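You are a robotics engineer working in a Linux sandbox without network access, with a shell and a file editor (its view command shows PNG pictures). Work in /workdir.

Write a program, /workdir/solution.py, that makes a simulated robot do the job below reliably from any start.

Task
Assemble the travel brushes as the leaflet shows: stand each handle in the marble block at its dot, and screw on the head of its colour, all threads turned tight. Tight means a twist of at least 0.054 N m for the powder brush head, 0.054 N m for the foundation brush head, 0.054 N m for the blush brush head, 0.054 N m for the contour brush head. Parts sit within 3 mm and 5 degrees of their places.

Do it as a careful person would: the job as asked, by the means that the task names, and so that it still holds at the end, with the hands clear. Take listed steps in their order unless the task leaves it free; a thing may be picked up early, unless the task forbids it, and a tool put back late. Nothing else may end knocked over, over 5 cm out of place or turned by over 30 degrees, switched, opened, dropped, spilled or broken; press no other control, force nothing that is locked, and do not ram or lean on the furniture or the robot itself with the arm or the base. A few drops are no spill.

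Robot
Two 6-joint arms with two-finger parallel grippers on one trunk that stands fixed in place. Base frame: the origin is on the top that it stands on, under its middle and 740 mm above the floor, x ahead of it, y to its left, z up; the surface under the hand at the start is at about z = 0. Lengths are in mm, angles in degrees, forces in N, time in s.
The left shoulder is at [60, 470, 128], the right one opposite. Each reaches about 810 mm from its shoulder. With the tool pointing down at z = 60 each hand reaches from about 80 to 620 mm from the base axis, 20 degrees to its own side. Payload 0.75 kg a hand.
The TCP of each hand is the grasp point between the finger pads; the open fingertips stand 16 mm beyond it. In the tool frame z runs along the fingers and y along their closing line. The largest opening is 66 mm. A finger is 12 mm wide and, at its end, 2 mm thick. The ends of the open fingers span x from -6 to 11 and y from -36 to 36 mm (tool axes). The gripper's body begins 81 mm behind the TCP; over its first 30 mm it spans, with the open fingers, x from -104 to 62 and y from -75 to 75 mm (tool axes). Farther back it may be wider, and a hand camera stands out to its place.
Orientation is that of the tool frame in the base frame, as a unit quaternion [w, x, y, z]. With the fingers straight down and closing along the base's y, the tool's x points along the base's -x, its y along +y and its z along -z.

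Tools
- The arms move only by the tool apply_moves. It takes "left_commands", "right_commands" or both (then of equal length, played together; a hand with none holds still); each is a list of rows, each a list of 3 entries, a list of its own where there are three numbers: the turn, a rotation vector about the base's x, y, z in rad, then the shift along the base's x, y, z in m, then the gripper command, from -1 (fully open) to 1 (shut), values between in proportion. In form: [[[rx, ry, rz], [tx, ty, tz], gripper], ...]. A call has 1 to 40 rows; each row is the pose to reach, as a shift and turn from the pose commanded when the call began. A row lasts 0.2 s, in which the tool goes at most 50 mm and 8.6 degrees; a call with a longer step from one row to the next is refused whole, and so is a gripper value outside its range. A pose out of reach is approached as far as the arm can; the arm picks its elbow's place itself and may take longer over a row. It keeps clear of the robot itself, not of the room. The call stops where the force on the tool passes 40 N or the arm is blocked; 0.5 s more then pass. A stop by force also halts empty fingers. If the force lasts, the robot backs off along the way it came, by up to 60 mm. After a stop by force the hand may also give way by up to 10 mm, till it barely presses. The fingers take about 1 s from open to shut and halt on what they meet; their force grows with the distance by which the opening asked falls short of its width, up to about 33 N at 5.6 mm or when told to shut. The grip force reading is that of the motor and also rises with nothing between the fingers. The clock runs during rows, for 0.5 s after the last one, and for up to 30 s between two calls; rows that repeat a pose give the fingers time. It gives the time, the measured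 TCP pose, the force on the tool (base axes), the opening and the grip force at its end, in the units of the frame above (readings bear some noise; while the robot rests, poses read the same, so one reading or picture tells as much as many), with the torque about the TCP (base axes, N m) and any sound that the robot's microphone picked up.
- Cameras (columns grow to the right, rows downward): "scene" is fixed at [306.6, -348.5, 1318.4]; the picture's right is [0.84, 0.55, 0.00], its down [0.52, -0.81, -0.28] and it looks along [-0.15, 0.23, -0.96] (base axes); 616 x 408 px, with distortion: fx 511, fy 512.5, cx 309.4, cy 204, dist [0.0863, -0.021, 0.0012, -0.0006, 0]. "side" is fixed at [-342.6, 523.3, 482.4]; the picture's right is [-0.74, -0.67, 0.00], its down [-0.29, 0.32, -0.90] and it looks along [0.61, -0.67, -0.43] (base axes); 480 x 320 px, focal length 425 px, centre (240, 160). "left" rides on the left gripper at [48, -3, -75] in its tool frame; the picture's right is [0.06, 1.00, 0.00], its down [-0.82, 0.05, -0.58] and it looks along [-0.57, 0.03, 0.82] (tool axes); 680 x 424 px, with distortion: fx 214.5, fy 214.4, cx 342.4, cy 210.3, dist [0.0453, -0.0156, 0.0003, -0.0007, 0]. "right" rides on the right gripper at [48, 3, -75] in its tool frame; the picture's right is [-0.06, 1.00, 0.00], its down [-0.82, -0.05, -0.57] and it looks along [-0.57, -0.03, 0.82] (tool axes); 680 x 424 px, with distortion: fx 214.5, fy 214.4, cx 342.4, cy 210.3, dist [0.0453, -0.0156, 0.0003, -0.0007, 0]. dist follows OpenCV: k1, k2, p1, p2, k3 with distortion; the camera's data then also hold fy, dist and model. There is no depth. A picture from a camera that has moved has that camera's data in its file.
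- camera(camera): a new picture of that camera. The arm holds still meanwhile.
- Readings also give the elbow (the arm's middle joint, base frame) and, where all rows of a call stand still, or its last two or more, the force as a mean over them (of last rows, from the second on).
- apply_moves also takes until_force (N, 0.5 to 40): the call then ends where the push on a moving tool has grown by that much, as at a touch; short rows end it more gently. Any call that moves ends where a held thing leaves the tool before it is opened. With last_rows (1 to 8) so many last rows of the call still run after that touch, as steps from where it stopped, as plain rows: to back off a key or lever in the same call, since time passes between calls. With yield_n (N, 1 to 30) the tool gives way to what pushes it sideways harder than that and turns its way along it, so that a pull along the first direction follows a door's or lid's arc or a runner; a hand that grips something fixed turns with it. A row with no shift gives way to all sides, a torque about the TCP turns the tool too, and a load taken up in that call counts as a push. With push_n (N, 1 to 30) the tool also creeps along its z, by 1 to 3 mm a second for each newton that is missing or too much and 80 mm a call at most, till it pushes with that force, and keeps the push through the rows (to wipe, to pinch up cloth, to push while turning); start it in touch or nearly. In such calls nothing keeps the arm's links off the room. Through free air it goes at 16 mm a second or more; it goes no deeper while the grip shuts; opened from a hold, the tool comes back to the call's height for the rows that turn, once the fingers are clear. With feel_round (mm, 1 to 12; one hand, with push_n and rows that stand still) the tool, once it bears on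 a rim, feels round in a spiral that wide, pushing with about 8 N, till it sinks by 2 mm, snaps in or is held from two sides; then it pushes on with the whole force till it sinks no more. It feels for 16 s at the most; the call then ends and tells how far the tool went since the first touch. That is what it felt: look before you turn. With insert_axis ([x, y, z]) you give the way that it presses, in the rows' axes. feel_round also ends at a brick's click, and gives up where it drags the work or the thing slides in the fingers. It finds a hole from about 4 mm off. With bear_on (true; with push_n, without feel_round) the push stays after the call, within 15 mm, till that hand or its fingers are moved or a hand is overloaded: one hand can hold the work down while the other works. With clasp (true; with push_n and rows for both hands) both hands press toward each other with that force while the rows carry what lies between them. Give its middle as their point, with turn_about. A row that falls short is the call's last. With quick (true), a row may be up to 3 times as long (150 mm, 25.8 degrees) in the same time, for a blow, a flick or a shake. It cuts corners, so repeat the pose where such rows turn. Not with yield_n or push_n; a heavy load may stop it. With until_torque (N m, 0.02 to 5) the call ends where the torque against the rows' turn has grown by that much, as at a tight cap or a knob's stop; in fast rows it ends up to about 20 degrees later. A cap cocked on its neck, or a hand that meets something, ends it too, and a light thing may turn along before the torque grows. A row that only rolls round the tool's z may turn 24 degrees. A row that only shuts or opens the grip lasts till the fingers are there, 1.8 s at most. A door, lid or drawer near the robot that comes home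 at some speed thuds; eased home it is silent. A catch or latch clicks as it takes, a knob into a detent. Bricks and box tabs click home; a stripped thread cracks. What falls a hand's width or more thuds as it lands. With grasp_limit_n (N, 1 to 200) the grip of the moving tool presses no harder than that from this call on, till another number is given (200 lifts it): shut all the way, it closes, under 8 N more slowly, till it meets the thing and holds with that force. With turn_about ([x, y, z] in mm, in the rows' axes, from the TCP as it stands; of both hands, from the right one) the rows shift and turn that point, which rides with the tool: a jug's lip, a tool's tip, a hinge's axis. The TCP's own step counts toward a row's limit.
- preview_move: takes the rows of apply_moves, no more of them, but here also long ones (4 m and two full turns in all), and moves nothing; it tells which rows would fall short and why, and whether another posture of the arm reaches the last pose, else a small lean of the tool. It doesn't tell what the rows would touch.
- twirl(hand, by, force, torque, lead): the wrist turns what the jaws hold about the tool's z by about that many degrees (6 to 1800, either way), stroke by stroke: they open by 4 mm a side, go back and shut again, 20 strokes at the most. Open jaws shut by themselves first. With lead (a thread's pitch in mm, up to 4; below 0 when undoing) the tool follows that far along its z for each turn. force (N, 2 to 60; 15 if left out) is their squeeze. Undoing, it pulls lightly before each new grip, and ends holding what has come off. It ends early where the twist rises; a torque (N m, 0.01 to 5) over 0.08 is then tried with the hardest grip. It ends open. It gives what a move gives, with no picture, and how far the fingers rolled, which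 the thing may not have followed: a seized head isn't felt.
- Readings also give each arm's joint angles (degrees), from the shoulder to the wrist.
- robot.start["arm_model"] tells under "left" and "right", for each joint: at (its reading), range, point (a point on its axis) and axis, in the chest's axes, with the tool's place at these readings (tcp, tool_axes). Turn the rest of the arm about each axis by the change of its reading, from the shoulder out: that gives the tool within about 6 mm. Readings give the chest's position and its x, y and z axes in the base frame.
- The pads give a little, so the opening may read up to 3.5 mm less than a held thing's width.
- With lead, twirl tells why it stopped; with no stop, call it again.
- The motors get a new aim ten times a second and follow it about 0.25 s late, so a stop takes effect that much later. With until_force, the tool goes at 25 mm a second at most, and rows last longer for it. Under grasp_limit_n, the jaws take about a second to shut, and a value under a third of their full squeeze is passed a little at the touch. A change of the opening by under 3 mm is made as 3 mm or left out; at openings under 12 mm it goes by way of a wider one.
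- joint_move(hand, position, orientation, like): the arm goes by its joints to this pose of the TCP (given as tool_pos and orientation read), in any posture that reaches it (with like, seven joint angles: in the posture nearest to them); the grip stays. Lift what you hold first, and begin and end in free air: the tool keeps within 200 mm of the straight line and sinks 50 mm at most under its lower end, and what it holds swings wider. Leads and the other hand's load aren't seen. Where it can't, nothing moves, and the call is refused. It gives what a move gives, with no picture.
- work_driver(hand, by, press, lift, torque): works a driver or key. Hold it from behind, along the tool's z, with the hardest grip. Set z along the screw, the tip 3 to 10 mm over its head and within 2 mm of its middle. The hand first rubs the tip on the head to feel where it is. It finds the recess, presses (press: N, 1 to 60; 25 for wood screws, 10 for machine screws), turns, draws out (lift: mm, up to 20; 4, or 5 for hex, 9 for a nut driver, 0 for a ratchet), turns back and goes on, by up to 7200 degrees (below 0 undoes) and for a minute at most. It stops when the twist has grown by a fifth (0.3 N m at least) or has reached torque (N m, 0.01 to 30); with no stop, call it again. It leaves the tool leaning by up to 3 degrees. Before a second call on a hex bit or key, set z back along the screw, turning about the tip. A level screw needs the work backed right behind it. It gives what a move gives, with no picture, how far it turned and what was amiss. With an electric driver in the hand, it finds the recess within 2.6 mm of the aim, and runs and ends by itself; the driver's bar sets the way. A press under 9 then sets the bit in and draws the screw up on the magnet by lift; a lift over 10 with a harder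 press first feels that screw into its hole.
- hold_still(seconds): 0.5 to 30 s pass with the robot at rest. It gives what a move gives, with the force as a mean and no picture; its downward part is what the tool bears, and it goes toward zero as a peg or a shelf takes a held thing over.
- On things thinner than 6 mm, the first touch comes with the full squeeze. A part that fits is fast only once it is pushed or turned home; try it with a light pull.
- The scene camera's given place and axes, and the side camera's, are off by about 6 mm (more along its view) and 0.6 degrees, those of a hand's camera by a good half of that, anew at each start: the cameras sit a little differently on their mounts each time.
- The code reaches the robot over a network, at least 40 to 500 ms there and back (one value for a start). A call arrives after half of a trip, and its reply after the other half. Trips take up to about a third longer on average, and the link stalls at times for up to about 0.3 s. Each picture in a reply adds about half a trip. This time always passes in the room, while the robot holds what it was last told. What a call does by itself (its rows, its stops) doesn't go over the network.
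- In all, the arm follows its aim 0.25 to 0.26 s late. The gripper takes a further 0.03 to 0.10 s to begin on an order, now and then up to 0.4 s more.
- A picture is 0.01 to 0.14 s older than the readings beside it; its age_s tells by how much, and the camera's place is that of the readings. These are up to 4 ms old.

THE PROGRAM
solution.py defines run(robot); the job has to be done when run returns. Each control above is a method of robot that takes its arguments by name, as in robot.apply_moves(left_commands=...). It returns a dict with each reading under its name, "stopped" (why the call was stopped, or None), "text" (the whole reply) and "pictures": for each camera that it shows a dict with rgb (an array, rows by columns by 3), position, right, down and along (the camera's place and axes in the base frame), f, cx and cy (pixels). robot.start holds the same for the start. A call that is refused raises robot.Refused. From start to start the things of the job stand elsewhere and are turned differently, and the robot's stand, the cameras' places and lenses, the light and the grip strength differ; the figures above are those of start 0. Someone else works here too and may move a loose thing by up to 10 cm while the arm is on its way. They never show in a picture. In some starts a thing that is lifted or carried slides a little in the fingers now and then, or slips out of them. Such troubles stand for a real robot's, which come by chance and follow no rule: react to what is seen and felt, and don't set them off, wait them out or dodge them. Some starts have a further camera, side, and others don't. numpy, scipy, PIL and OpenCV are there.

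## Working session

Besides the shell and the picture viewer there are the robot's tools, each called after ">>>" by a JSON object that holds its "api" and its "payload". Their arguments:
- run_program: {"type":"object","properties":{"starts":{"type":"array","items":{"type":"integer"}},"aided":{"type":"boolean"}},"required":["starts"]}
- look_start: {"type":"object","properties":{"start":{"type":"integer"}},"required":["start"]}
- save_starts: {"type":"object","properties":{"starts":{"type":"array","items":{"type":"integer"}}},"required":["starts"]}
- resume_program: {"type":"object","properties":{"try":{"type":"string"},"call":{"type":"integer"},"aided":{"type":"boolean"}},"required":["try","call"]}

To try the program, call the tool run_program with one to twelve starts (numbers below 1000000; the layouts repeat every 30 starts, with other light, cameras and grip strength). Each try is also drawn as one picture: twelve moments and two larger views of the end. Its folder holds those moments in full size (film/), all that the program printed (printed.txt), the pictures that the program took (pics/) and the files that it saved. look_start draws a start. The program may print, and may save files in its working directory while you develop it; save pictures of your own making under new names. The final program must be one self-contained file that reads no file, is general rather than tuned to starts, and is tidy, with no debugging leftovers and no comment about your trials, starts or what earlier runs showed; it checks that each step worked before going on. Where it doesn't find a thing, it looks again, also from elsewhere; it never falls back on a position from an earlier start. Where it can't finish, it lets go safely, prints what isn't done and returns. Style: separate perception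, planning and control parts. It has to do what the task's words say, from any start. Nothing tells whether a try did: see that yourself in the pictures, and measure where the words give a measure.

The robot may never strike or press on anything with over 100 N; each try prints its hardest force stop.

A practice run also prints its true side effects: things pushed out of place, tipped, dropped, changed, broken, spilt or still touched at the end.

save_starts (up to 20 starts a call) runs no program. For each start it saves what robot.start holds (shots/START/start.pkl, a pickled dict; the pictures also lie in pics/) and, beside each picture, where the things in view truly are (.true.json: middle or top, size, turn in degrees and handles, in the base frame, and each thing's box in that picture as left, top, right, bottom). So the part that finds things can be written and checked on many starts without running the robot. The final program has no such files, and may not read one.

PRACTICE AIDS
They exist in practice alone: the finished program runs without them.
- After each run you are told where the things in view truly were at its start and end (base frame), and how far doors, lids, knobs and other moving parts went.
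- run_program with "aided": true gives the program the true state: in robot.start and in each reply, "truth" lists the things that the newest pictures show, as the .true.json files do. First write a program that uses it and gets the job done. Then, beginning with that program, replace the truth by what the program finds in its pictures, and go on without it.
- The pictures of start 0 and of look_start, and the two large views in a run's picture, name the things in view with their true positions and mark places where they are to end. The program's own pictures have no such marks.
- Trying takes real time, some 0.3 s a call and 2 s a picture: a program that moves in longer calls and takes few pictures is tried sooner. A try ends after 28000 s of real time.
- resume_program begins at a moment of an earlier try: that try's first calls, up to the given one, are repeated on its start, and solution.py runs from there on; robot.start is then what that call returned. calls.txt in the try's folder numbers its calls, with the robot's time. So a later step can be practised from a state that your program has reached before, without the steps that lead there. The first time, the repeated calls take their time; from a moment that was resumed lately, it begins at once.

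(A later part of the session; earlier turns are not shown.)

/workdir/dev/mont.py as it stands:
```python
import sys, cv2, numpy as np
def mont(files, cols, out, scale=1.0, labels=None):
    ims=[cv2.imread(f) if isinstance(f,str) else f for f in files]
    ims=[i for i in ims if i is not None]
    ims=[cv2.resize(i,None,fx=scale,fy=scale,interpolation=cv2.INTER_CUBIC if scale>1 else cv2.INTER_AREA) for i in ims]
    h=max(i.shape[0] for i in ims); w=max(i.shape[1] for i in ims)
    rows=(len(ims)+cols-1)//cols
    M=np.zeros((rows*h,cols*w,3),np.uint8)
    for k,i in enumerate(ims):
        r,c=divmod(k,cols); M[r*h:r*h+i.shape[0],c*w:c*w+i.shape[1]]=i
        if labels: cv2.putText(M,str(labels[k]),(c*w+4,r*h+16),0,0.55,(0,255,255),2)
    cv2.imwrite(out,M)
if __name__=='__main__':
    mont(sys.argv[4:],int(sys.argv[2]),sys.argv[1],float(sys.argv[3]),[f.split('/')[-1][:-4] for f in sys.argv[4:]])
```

View /workdir/view/a.png

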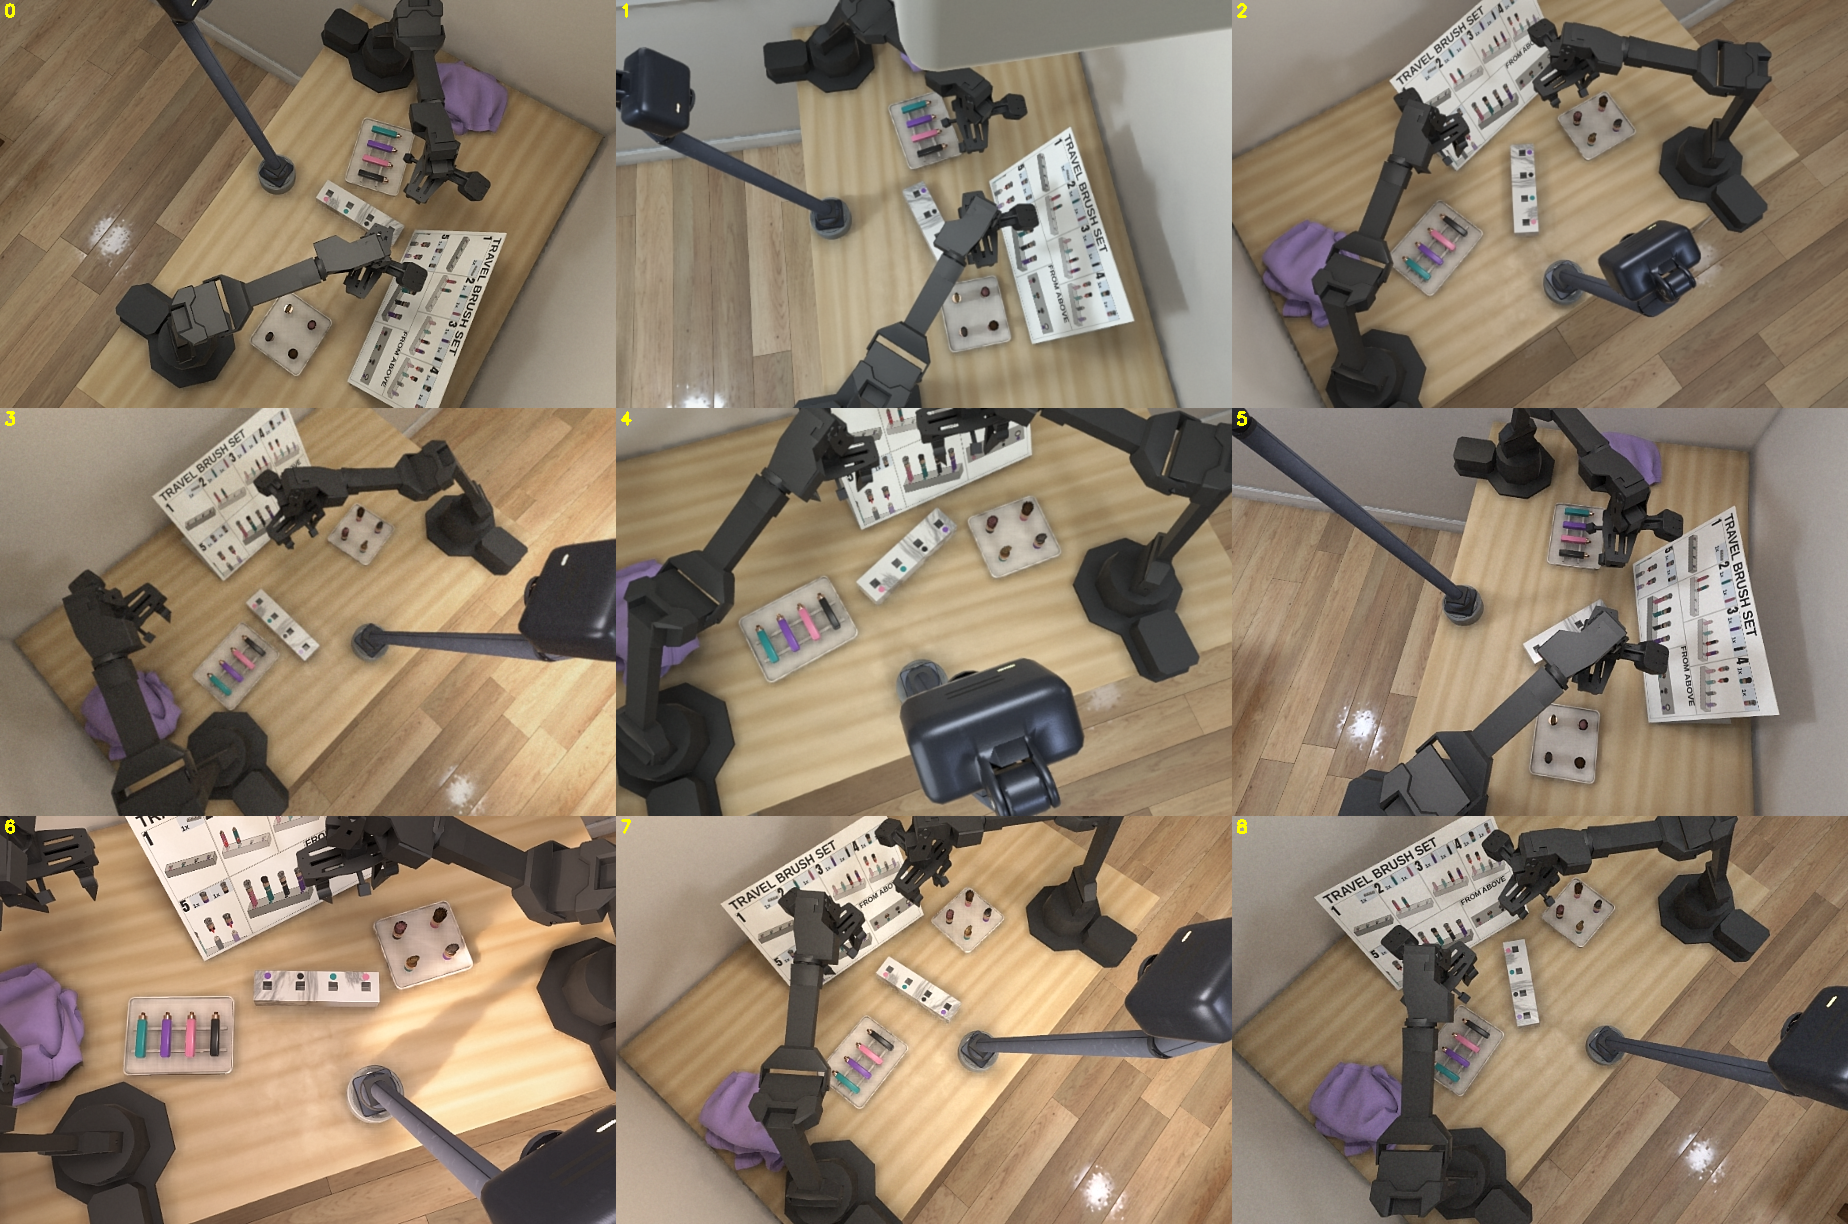

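```bash
cd /workdir; cat > dev/lib0.py <<'E'
import numpy as np, cv2, pickle, time
from scipy.spatial.transform import Rotation as Rot
def q2R(q): return Rot.from_quat([q[1],q[2],q[3],q[0]]).as_matrix()
def R2q(R):
    q=Rot.from_matrix(R).as_quat(); return [q[3],q[0],q[1],q[2]]
def rv(v): return Rot.from_rotvec(v).as_matrix()
def Rz(d): return rv([0,0,np.radians(d)])
def Ry(d): return rv([0,np.radians(d),0])
def Rx(d): return rv([np.radians(d),0,0])
DOWN=np.diag([-1.,1,-1])
class Arm:
    def __init__(s,robot,name):
        s.r=robot; s.n=name; s.last=robot.start
        s.p=np.array(robot.start[name+'_tool_pos'],float); s.R=q2R(robot.start[name+'_orientation']); s.g=-1
    def rows(s,p,R,g,step=40,astep=8,hold=0):
        d=np.array(p,float)-s.p; w=Rot.from_matrix(R@s.R.T).as_rotvec()
        n=int(max(1,np.ceil(np.linalg.norm(d)/step),np.ceil(np.degrees(np.linalg.norm(w))/astep)))
        return [[list(w*k/n),list(d*k/n/1000),g] for k in list(range(1,n+1))+[n]*hold]
    def go(s,p,R=None,g=None,step=40,astep=8,hold=0,**kw):
        R=s.R if R is None else R; g=s.g if g is None else g
        o=s.r.apply_moves(**{s.n+'_commands':s.rows(p,R,g,step,astep,hold)},**kw)
        s.p=np.array(p,float); s.R=R; s.g=g; s.last=o
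        s.report(o); return o
    def report(s,o):
        n=s.n
        e=np.degrees(Rot.from_matrix(q2R(o[n+'_orientation'])@s.R.T).as_rotvec())
        print(n,'t',o['time'],'cmd',s.p.round(1),'err',(np.array(o[n+'_tool_pos'])-s.p).round(1),e.round(1),'F',o[n+'_contact_force'],'T',o[n+'_torque'],'op',o[n+'_opening'],o[n+'_finger_force'],'j',o[n+'_joint angles'],o['stopped'],list(o.get('pictures',{})))
E
cat dev/lib0.py > solution.py; cat >> solution.py <<'E'
def run(robot):
    T={t['name']:t for t in robot.start['truth']} if isinstance(robot.start['truth'],list) else {t['name']:t for t in robot.start['truth']['things']}
    L=Arm(robot,'left'); R=Arm(robot,'right')
    o=L.go([250,300,250],DOWN)
    print(o['text']); print(list(o))
    o=R.go([330,-120,260],Ry(-20)@DOWN)
    o=robot.camera(camera='right'); print(o['text']); print(list(o))
    R.go([380,-220,230],Ry(-20)@DOWN); robot.camera(camera='right')
    R.go([380,-40,230],Ry(-20)@DOWN); robot.camera(camera='right')
    R.go([240,-320,120],DOWN); robot.camera(camera='right')
    R.go([200,-340,80],Ry(-20)@DOWN); robot.camera(camera='right')
    R.go([240,-320,200],DOWN)
    L.go([200,200,90],Rz(15)@DOWN); robot.camera(camera='left')
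    L.go([200,150,50],Rz(15)@DOWN); robot.camera(camera='left')
    L.go([200,150,120],Rz(15)@DOWN)
    L.go([220,30,120],Rz(-90)@DOWN); robot.camera(camera='left')
    L.go([220,30,70],Rz(-90)@DOWN); robot.camera(camera='left')
    L.go([220,30,70],Rz(-90)@DOWN,g=1,hold=5); robot.camera(camera='left')
    robot.camera(camera='scene')
E
```

```text
(no output)
```

>>> {"api": "run_program", "payload": {"starts": [0], "aided": true}}

```text
start 0: the program ran to its end; ended at 30 s after 24 calls; force stops 0; side effects: none; picture: runs/003_start0/film.png
truly, at the start (base frame, mm): marble block middle [242.0, 30.0, 18.0], turned 1.0 degrees; pink brush handle middle [210.0, 181.0, 19.0], turned -75.0 degrees; teal brush handle middle [186.0, 268.0, 19.0], turned -75.0 degrees; black brush handle middle [221.0, 137.0, 19.0], turned -75.0 degrees; purple brush handle middle [198.0, 224.0, 19.0], turned -75.0 degrees; powder brush head middle [289.0, -361.0, 33.0], turned -91.0 degrees; foundation brush head middle [222.0, -279.0, 30.0], turned -91.0 degrees; blush brush head middle [292.0, -281.0, 29.0], turned -91.0 degrees; contour brush head middle [219.0, -359.0, 26.0], turned -91.0 degrees; leaflet middle [506.0, -124.0, 133.0], turned -84.0 degrees; handle tray middle [205.0, 203.0, 6.0], turned -75.0 degrees; brush head tray middle [255.0, -320.0, 6.0], turned -91.0 degrees; lilac pyjama shorts middle [289.0, 474.0, 34.0], its own corners (two of the hem, then the upper outer ends) [[279.0, 428.0, 1.0], [408.0, 437.0, 1.0], [408.0, 541.0, 5.0], [259.0, 567.0, 2.0]], the middle of its top edge [365.0, 494.0, 1.0], 18% lying open
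truly, at the end (base frame, mm): marble block middle [242.0, 30.0, 18.0], turned 1.0 degrees; pink brush handle middle [210.0, 181.0, 19.0], turned -75.0 degrees; teal brush handle middle [186.0, 268.0, 19.0], turned -75.0 degrees; black brush handle middle [221.0, 137.0, 19.0], turned -75.0 degrees; purple brush handle middle [198.0, 224.0, 19.0], turned -75.0 degrees; powder brush head middle [289.0, -361.0, 33.0], turned -91.0 degrees; foundation brush head middle [222.0, -279.0, 30.0], turned -91.0 degrees; blush brush head middle [292.0, -281.0, 29.0], turned -91.0 degrees; contour brush head middle [219.0, -359.0, 26.0], turned -91.0 degrees; handle tray middle [205.0, 203.0, 6.0], turned -75.0 degrees; brush head tray middle [255.0, -320.0, 6.0], turned -91.0 degrees; leaflet middle [506.0, -124.0, 133.0], turned -84.0 degrees
ce', 'left_joint angles', 'left_elbow', 'right_tool_pos', 'right_orientation', 'right_contact_force', 'right_torque', 'right_opening', 'right_finger_force', 'right_joint angles', 'right_elbow', "left joints allow a turn about the tool's z of", 'chest position', 'chest axes', 'truth', 'pictures']
right t 3.5 cmd [ 330. -120.  260.] err [ 2.4  2.8 -8.6] [-1.1  0.9  0.2] F [8.9, 16.4, 6.8] T [-0.27, 0.25, -0.08] op 66.0 0.2 j [59.8, 10.5, 0.0, 74.2, -16.9, 86.4, 59.2] None []
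taken
['stopped', 'text', 'taken', 'truth', 'pictures']
right t 5.5 cmd [ 380. -220.  230.] err [ 0.6  3.4 -5.5] [-0.6  0.7  0.1] F [10.2, 10.9, 4.9] T [-0.28, 0.17, -0.07] op 66.0 0.0 j [45.1, 0.3, 0.0, 92.6, -14.5, 74.2, 47.1] None []
right t 7.8 cmd [380. -40. 230.] err [-1.9 -3.3  1.7] [ 0.2 -0.1  0.4] F [-9.4, -18.2, -8.5] T [0.24, -0.03, 0.16] op 66.0 0.0 j [59.7, 29.4, 0.0, 49.2, -17.1, 90.6, 57.5] None []
right t 10.9 cmd [ 240. -320.  120.] err [-1.1 -0.1  1.9] [-0.1  0.3  0.2] F [7.3, 6.4, 2.1] T [-0.29, 0.26, 0.0] op 66.0 0.0 j [39.9, -19.7, 0.0, 131.0, 0.2, 69.0, 39.6] None []
right t 13.1 cmd [ 200. -340.   80.] err [-0.5 -0.9  4.9] [-0.1  0.1  0.1] F [6.2, 8.6, 1.7] T [-0.31, 0.17, -0.13] op 66.0 0.1 j [61.0, -34.2, 0.0, 151.3, -21.4, 54.9, 72.1] None []
right t 15.2 cmd [ 240. -320.  200.] err [-2.7 -1.6  3.6] [ 0.6 -0.8  0.3] F [-7.0, -3.2, -5.1] T [0.03, -0.24, -0.01] op 66.0 0.1 j [40.0, -24.8, 0.0, 119.0, -0.1, 84.8, 39.7] None []
left t 17.1 cmd [200. 200.  90.] err [-1.8  3.1 11.2] [-0.7 -0.7 -0.2] F [1.2, -0.4, 5.3] T [0.14, 0.17, 0.0] op 66.0 0.0 j [62.7, -6.0, 0.0, 122.0, -0.2, 63.0, 77.7] None []
left t 18.8 cmd [200. 150.  50.] err [-3.2  8.5  8.8] [-0.1 -0.4  0.1] F [-2.5, 10.4, 0.7] T [0.23, 0.21, 0.06] op 66.0 0.1 j [66.4, 5.4, 0.0, 117.3, -0.3, 57.1, 81.5] None []
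left t 20.5 cmd [200. 150. 120.] err [-2.1  5.3 -4.9] [ 1.4  0.1 -0.1] F [0.3, -1.0, -7.5] T [-0.25, -0.02, 0.01] op 66.0 0.1 j [66.6, 1.9, 0.0, 109.9, -0.5, 69.4, 81.7] None []
left t 24.1 cmd [220.  30. 120.] err [-1.2  4.6  4.7] [-0.   1.3  0.4] F [-6.0, 16.2, -3.3] T [-0.25, -0.01, 0.08] op 66.0 0.1 j [69.5, 22.8, 0.0, 78.2, 1.2, 79.6, -20.4] None []
left t 25.9 cmd [220.  30.  70.] err [-0.9  3.1  8.5] [-0.3  1.1  0.2] F [0.7, -1.6, 5.1] T [0.21, 0.14, 0.06] op 66.0 0.1 j [69.5, 25.1, 0.0, 83.6, 1.2, 71.5, -20.8] None []
left t 29.2 cmd [220.  30.  70.] err [-1.1  3.3  6.6] [-0.3  1.1  0.2] F [0.5, -1.5, 4.8] T [0.24, 0.16, 0.03] op 0.0 24.8 j [69.5, 25.2, 0.0, 83.8, 1.1, 71.1, -20.8] None []
```

```bash
cd /workdir; ls -R runs/003_start0 | head -80; head -c 2500 runs/003_start0/printed.txt; cat runs/003_start0/calls.txt | head; cat runs/003_start0/pics/002_right.json
```

```text
runs/003_start0:
calls.txt
film
film.png
pics
printed.txt
solution.py

runs/003_start0/film:
00_0s.png
01_5s.png
02_5s.png
03_11s.png
04_17s.png
05_17s.png
06_24s.png
07_24s.png
08_29s.png
09_30s.png
10_30s.png
11_30s.png

runs/003_start0/pics:
000_left.json
000_left.png
000_right.json
000_right.png
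000_scene.json
000_scene.png
000_side.json
000_side.png
003_right.json
003_right.png
006_right.json
006_right.png
008_right.json
008_right.png
011_right.json
011_right.png
013_right.json
013_right.png
017_left.json
017_left.png
019_left.json
019_left.png
023_left.json
023_left.png
025_left.json
025_left.png
028_left.json
028_left.png
029_scene.json
029_scene.png
left t 2.0 cmd [250. 300. 250.] err [ 0.4 -4.8  5.4] [-0.1  0.1 -0.2] F [6.6, -7.5, 4.5] T [-0.29, -0.19, 0.0] op 66.0 0.0 j [42.4, -18.9, 0.0, 104.3, 0.1, 94.6, 42.2] None []
time: 2.0
left_tool_pos: [250.4, 295.2, 255.4]
left_orientation: [-0.001, 0.002, 1.0, -0.001]
left_contact_force: [6.6, -7.5, 4.5]
left_torque: [-0.29, -0.19, 0.0]
left_opening: 66.0
left_finger_force: 0.0
left_joint angles: [42.4, -18.9, 0.0, 104.3, 0.1, 94.6, 42.2]
left_elbow: [30.0, 497.1, 431.1]
right_tool_pos: [327.8, -133.2, 224.5]
right_orientation: [-0.004, 0.003, 1.0, -0.004]
right_contact_force: [-2.2, -1.8, -1.2]
right_torque: [0.06, -0.12, 0.0]
right_opening: 66.0
right_finger_force: 0.0
right_joint angles: [51.4, 14.6, 0.0, 71.3, 0.1, 94.7, 51.7]
right_elbow: [142.9, -365.9, 403.0]
left joints allow a turn about the tool's z of: [210.0, -130.0]
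chest position: [0.2, 0.1, 128.0]
chest axes: [[1.0, 0.0, 0.0], [0.0, 1.0, 0.0], [0.0, 0.0, 1.0]]
['stopped', 'text', 'time', 'left_tool_pos', 'left_orientation', 'left_contact_force', 'left_torque', 'left_opening', 'left_finger_force', 'left_joint angles', 'left_elbow', 'right_tool_pos', 'right_orientation', 'right_contact_force', 'right_torque', 'right_opening', 'right_finger_force', 'right_joint angles', 'right_elbow', "left joints allow a turn about the tool's z of", 'chest position', 'chest axes', 'truth', 'pictures']
right t 3.5 cmd [ 330. -120.  260.] err [ 2.4  2.8 -8.6] [-1.1  0.9  0.2] F [8.9, 16.4, 6.8] T [-0.27, 0.25, -0.08] op 66.0 0.2 j [59.8, 10.5, 0.0, 74.2, -16.9, 86.4, 59.2] None []
taken
['stopped', 'text', 'taken', 'truth', 'pictures']
right t 5.5 cmd [ 380. -220.  230.] err [ 0.6  3.4 -5.5] [-0.6  0.7  0.1] F [10.2, 10.9, 4.9] T [-0.28, 0.17, -0.07] op 66.0 0.0 j [45.1, 0.3, 0.0, 92.6, -14.5, 74.2, 47.1] None []
right t 7.8 cmd [380. -40. 230.] err [-1.9 -3.3  1.7] [ 0.2 -0.1  0.4] F [-9.4, -18.2, -8.5] T [0.24, -0.03, 0.16] op 66.0 0.0 j [59.7, 29.4, 0.0, 49.2, -17.1, 90.6, 57.5] None []
right t 10.9 cmd [ 240. -320.  120.] err [-1.1 -0.1  1.9] [-0.1  0.3  0.2] F [7.3, 6.4, 2.1] T [-0.29, 0.26, 0.0] op 66.0 0.0 j [39.9, -19.7, 0.0, 131.0, 0.2, 69.0, 39.6] None []
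right t 13.1 cmd [ 200. -340.   80.] err [-0.5 -0.9  4.9] [-0.1  0.1  0.1] F [6.2, 8.6, 1.7] T [-0.31, 0.17, -0.13] op 66.0 0.1 j [61.0, -34.2, 0.0, 151.3, -21.4, 54.9, 72.1] None []
right t 15.2 cmd [ 240. -320.  200.] err [-2.7 -1.6  3.6] [ 0.6 -0.8  0.3] F [-7.0, -3.2, -5.1] T [0.03, -0.24, -0.01] op 66.0 0.1 j [40.0, -24.8, 0.0, 119.0, -0.1, 84.81 2.0 s apply_moves
2 3.5 s apply_moves
3 3.8 s camera
4 5.5 s apply_moves
5 5.8 s camera
6 7.8 s apply_moves
7 8.1 s camera
8 10.9 s apply_moves
9 11.3 s camera
10 13.1 s apply_movescat: runs/003_start0/pics/002_right.json: No such file or directory
```

View /workdir/runs/003_start0/film.png

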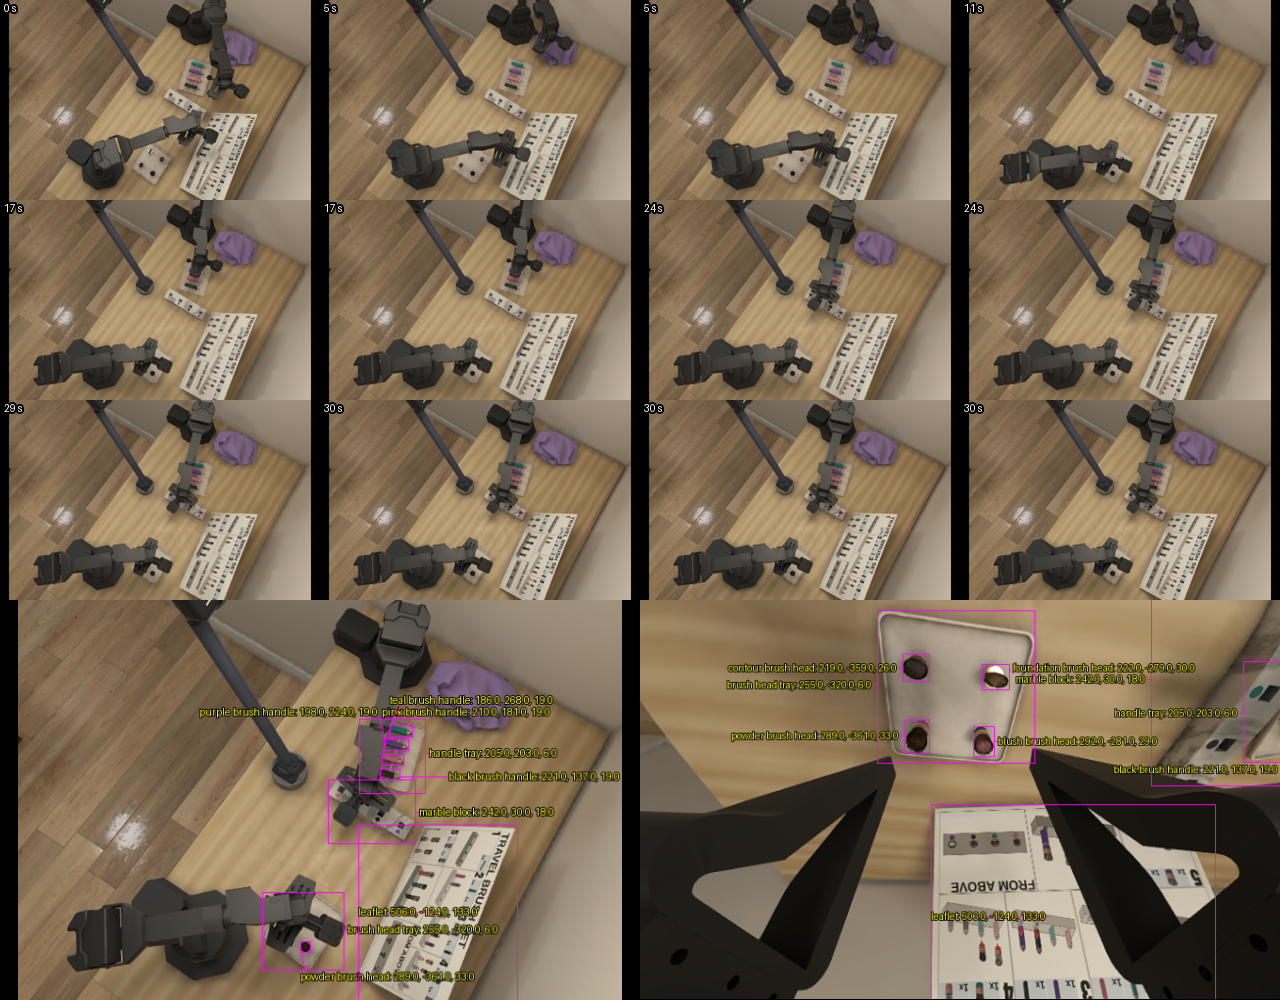

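```bash
cd /workdir; python3 - <<'E'
import sys,cv2; sys.path.insert(0,'dev')
from mont import mont
d='runs/003_start0/pics/'
ims=[cv2.rotate(cv2.imread(d+f+'.png'),cv2.ROTATE_180)[100:,130:560] for f in ['003_right','006_right','008_right']]
mont(ims,2,'view/a.png',2)
mont([d+f+'.png' for f in ['011_right','013_right','017_left','019_left','023_left','028_left']],2,'view/b.png',1.3)
E
```

```text
(no output)
```

View /workdir/view/a.png

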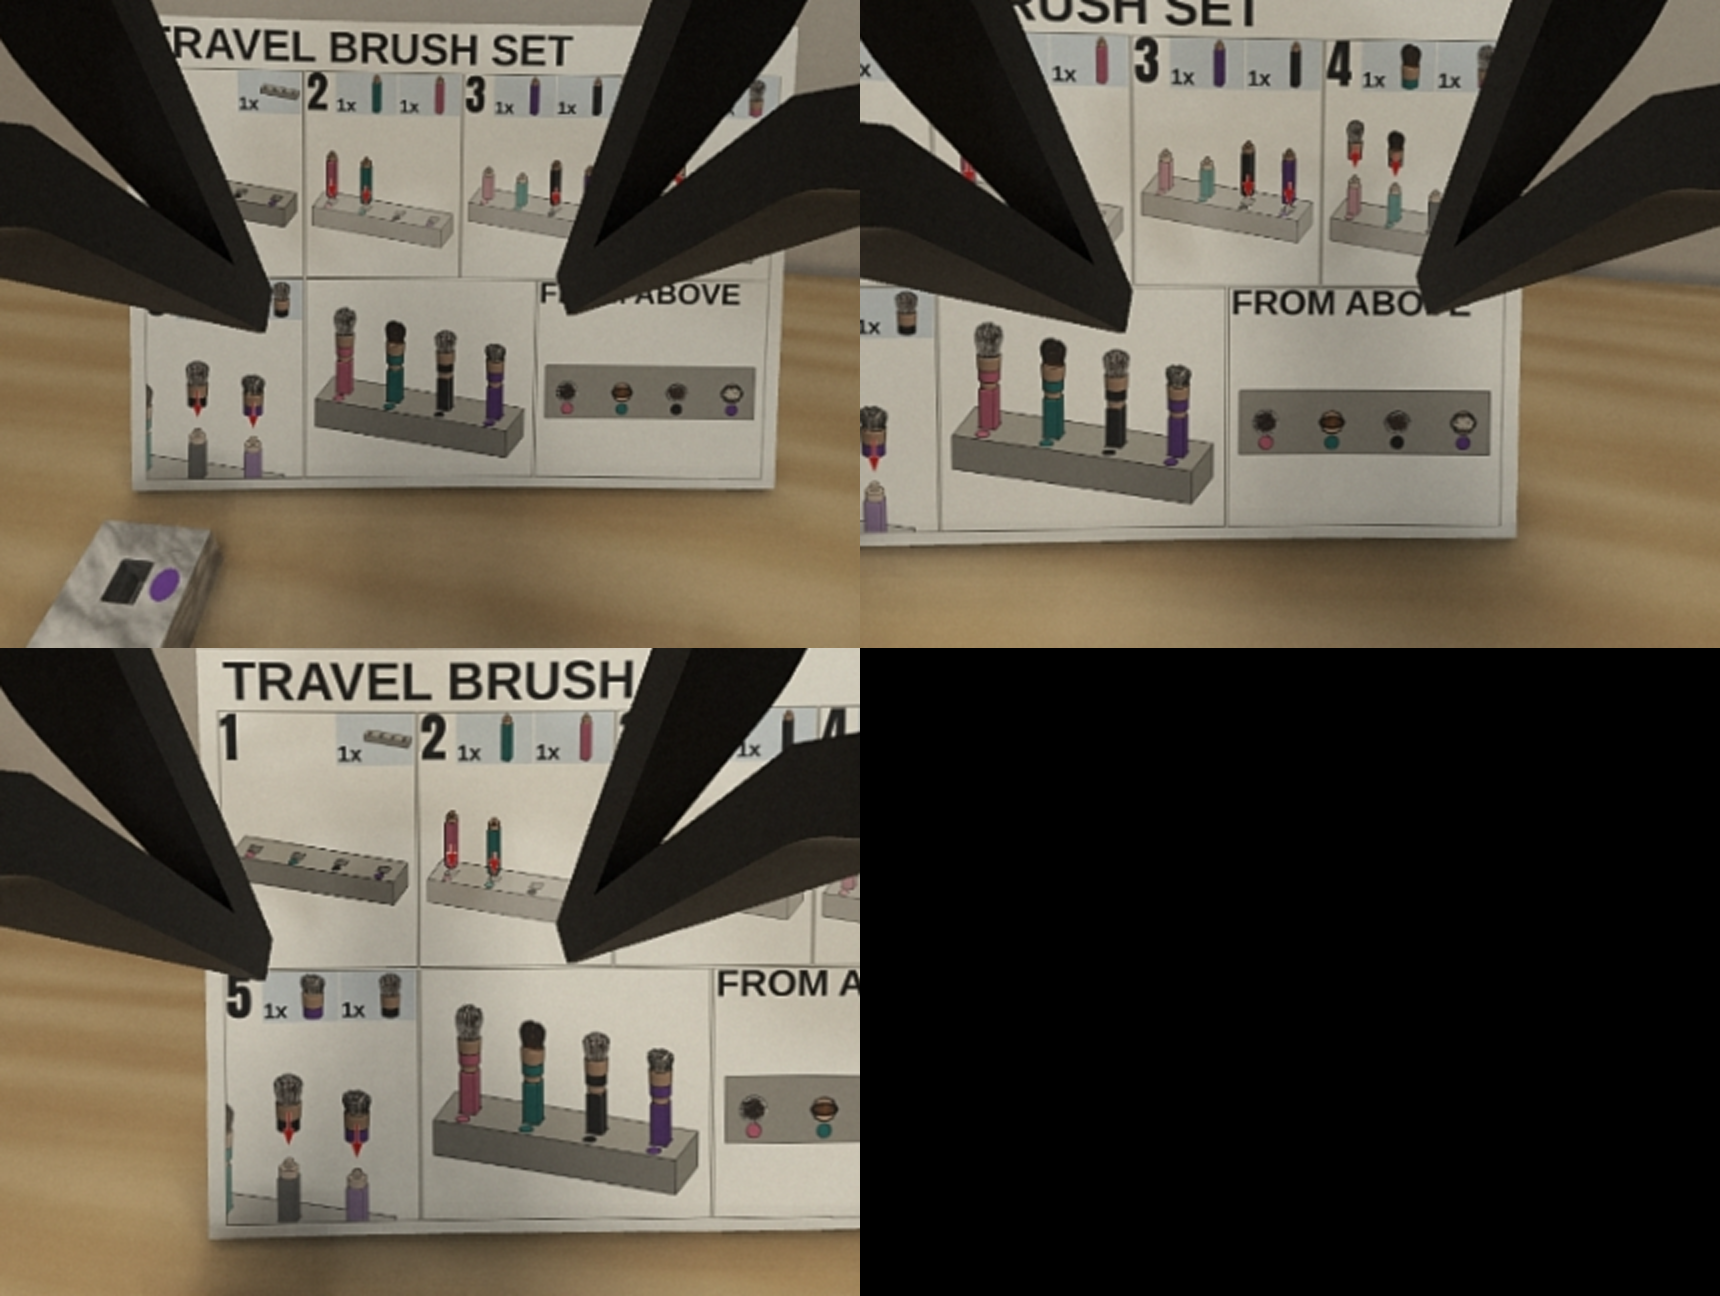

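View /workdir/view/b.png

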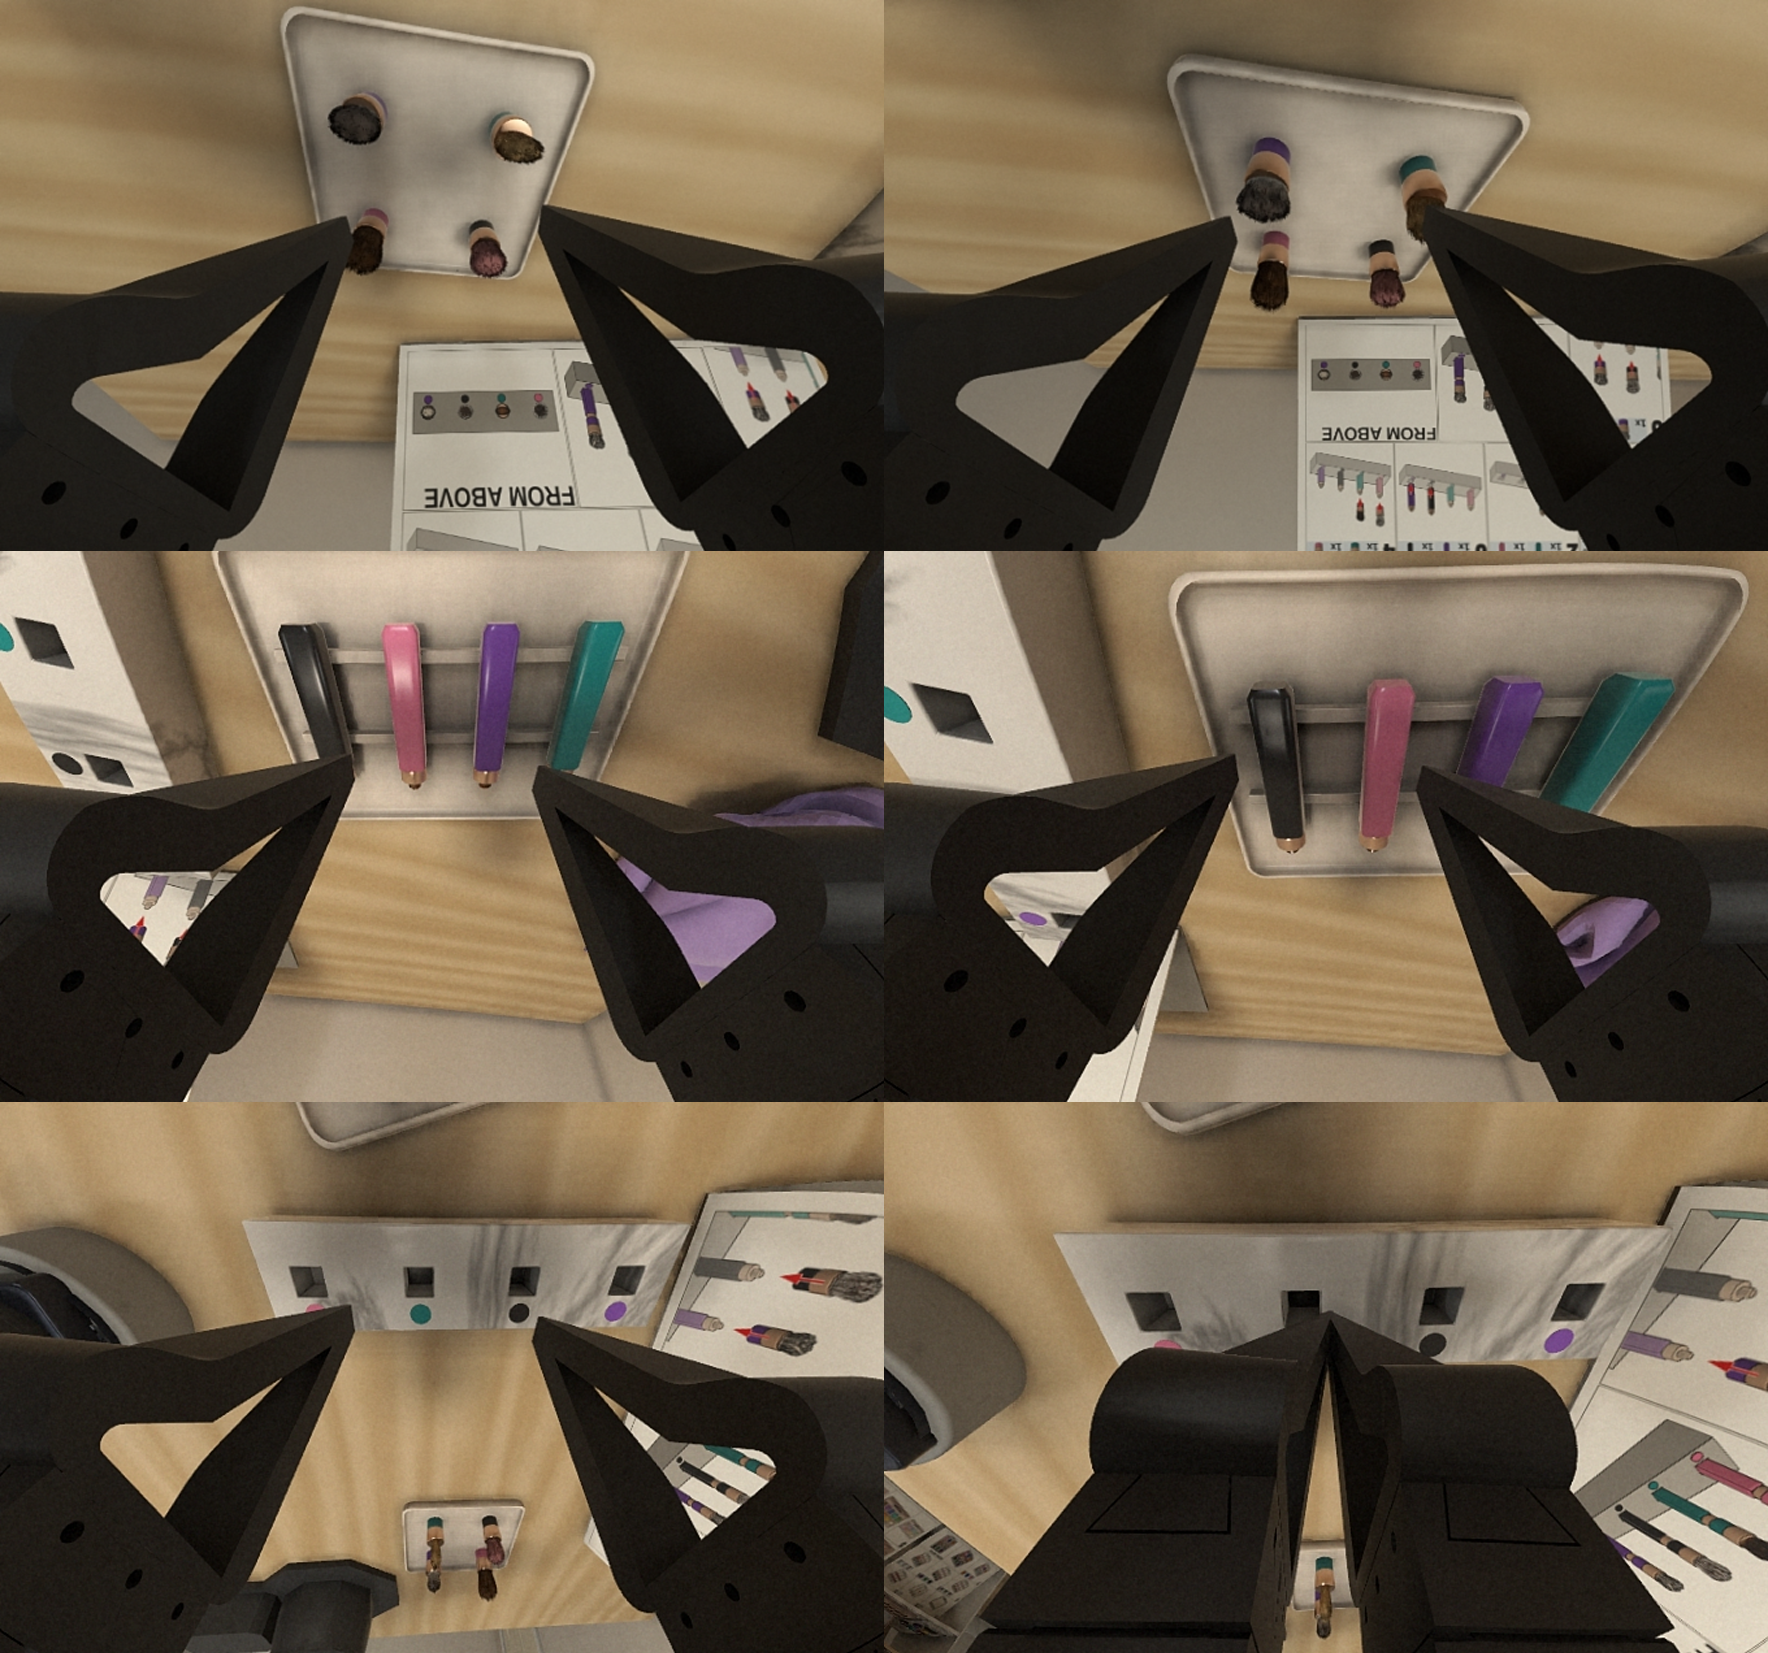

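```bash
cd /workdir
python3 - <<'E'
import cv2,numpy as np,json
d='runs/003_start0/pics/'
im=cv2.imread(d+'023_left.png')
c=im[80:190,175:545]
cv2.imwrite('view/a.png',cv2.resize(c,None,fx=5,fy=5,interpolation=cv2.INTER_CUBIC))
im=cv2.imread(d+'019_left.png'); a=cv2.resize(im[85:245,260:440],None,fx=5,fy=5,interpolation=cv2.INTER_CUBIC)
im=cv2.imread(d+'013_right.png'); b=cv2.resize(im[90:250,250:440],None,fx=5,fy=5,interpolation=cv2.INTER_CUBIC)
cv2.imwrite('view/b.png',np.hstack([a,b]))
print(open(d+'023_left.json').read())
E
```

```text
{"position": [217.4, 81.2, 199.3], "right": [0.9977, 0.0636, -0.022], "down": [0.0649, -0.8182, 0.5713], "along": [0.0183, -0.5715, -0.8204], "f": 214.5, "cx": 342.4, "cy": 210.3, "fy": 214.4, "dist": [0.0453, -0.0156, 0.0003, -0.0007, 0], "model": "radial", "age_s": 0.035}
```

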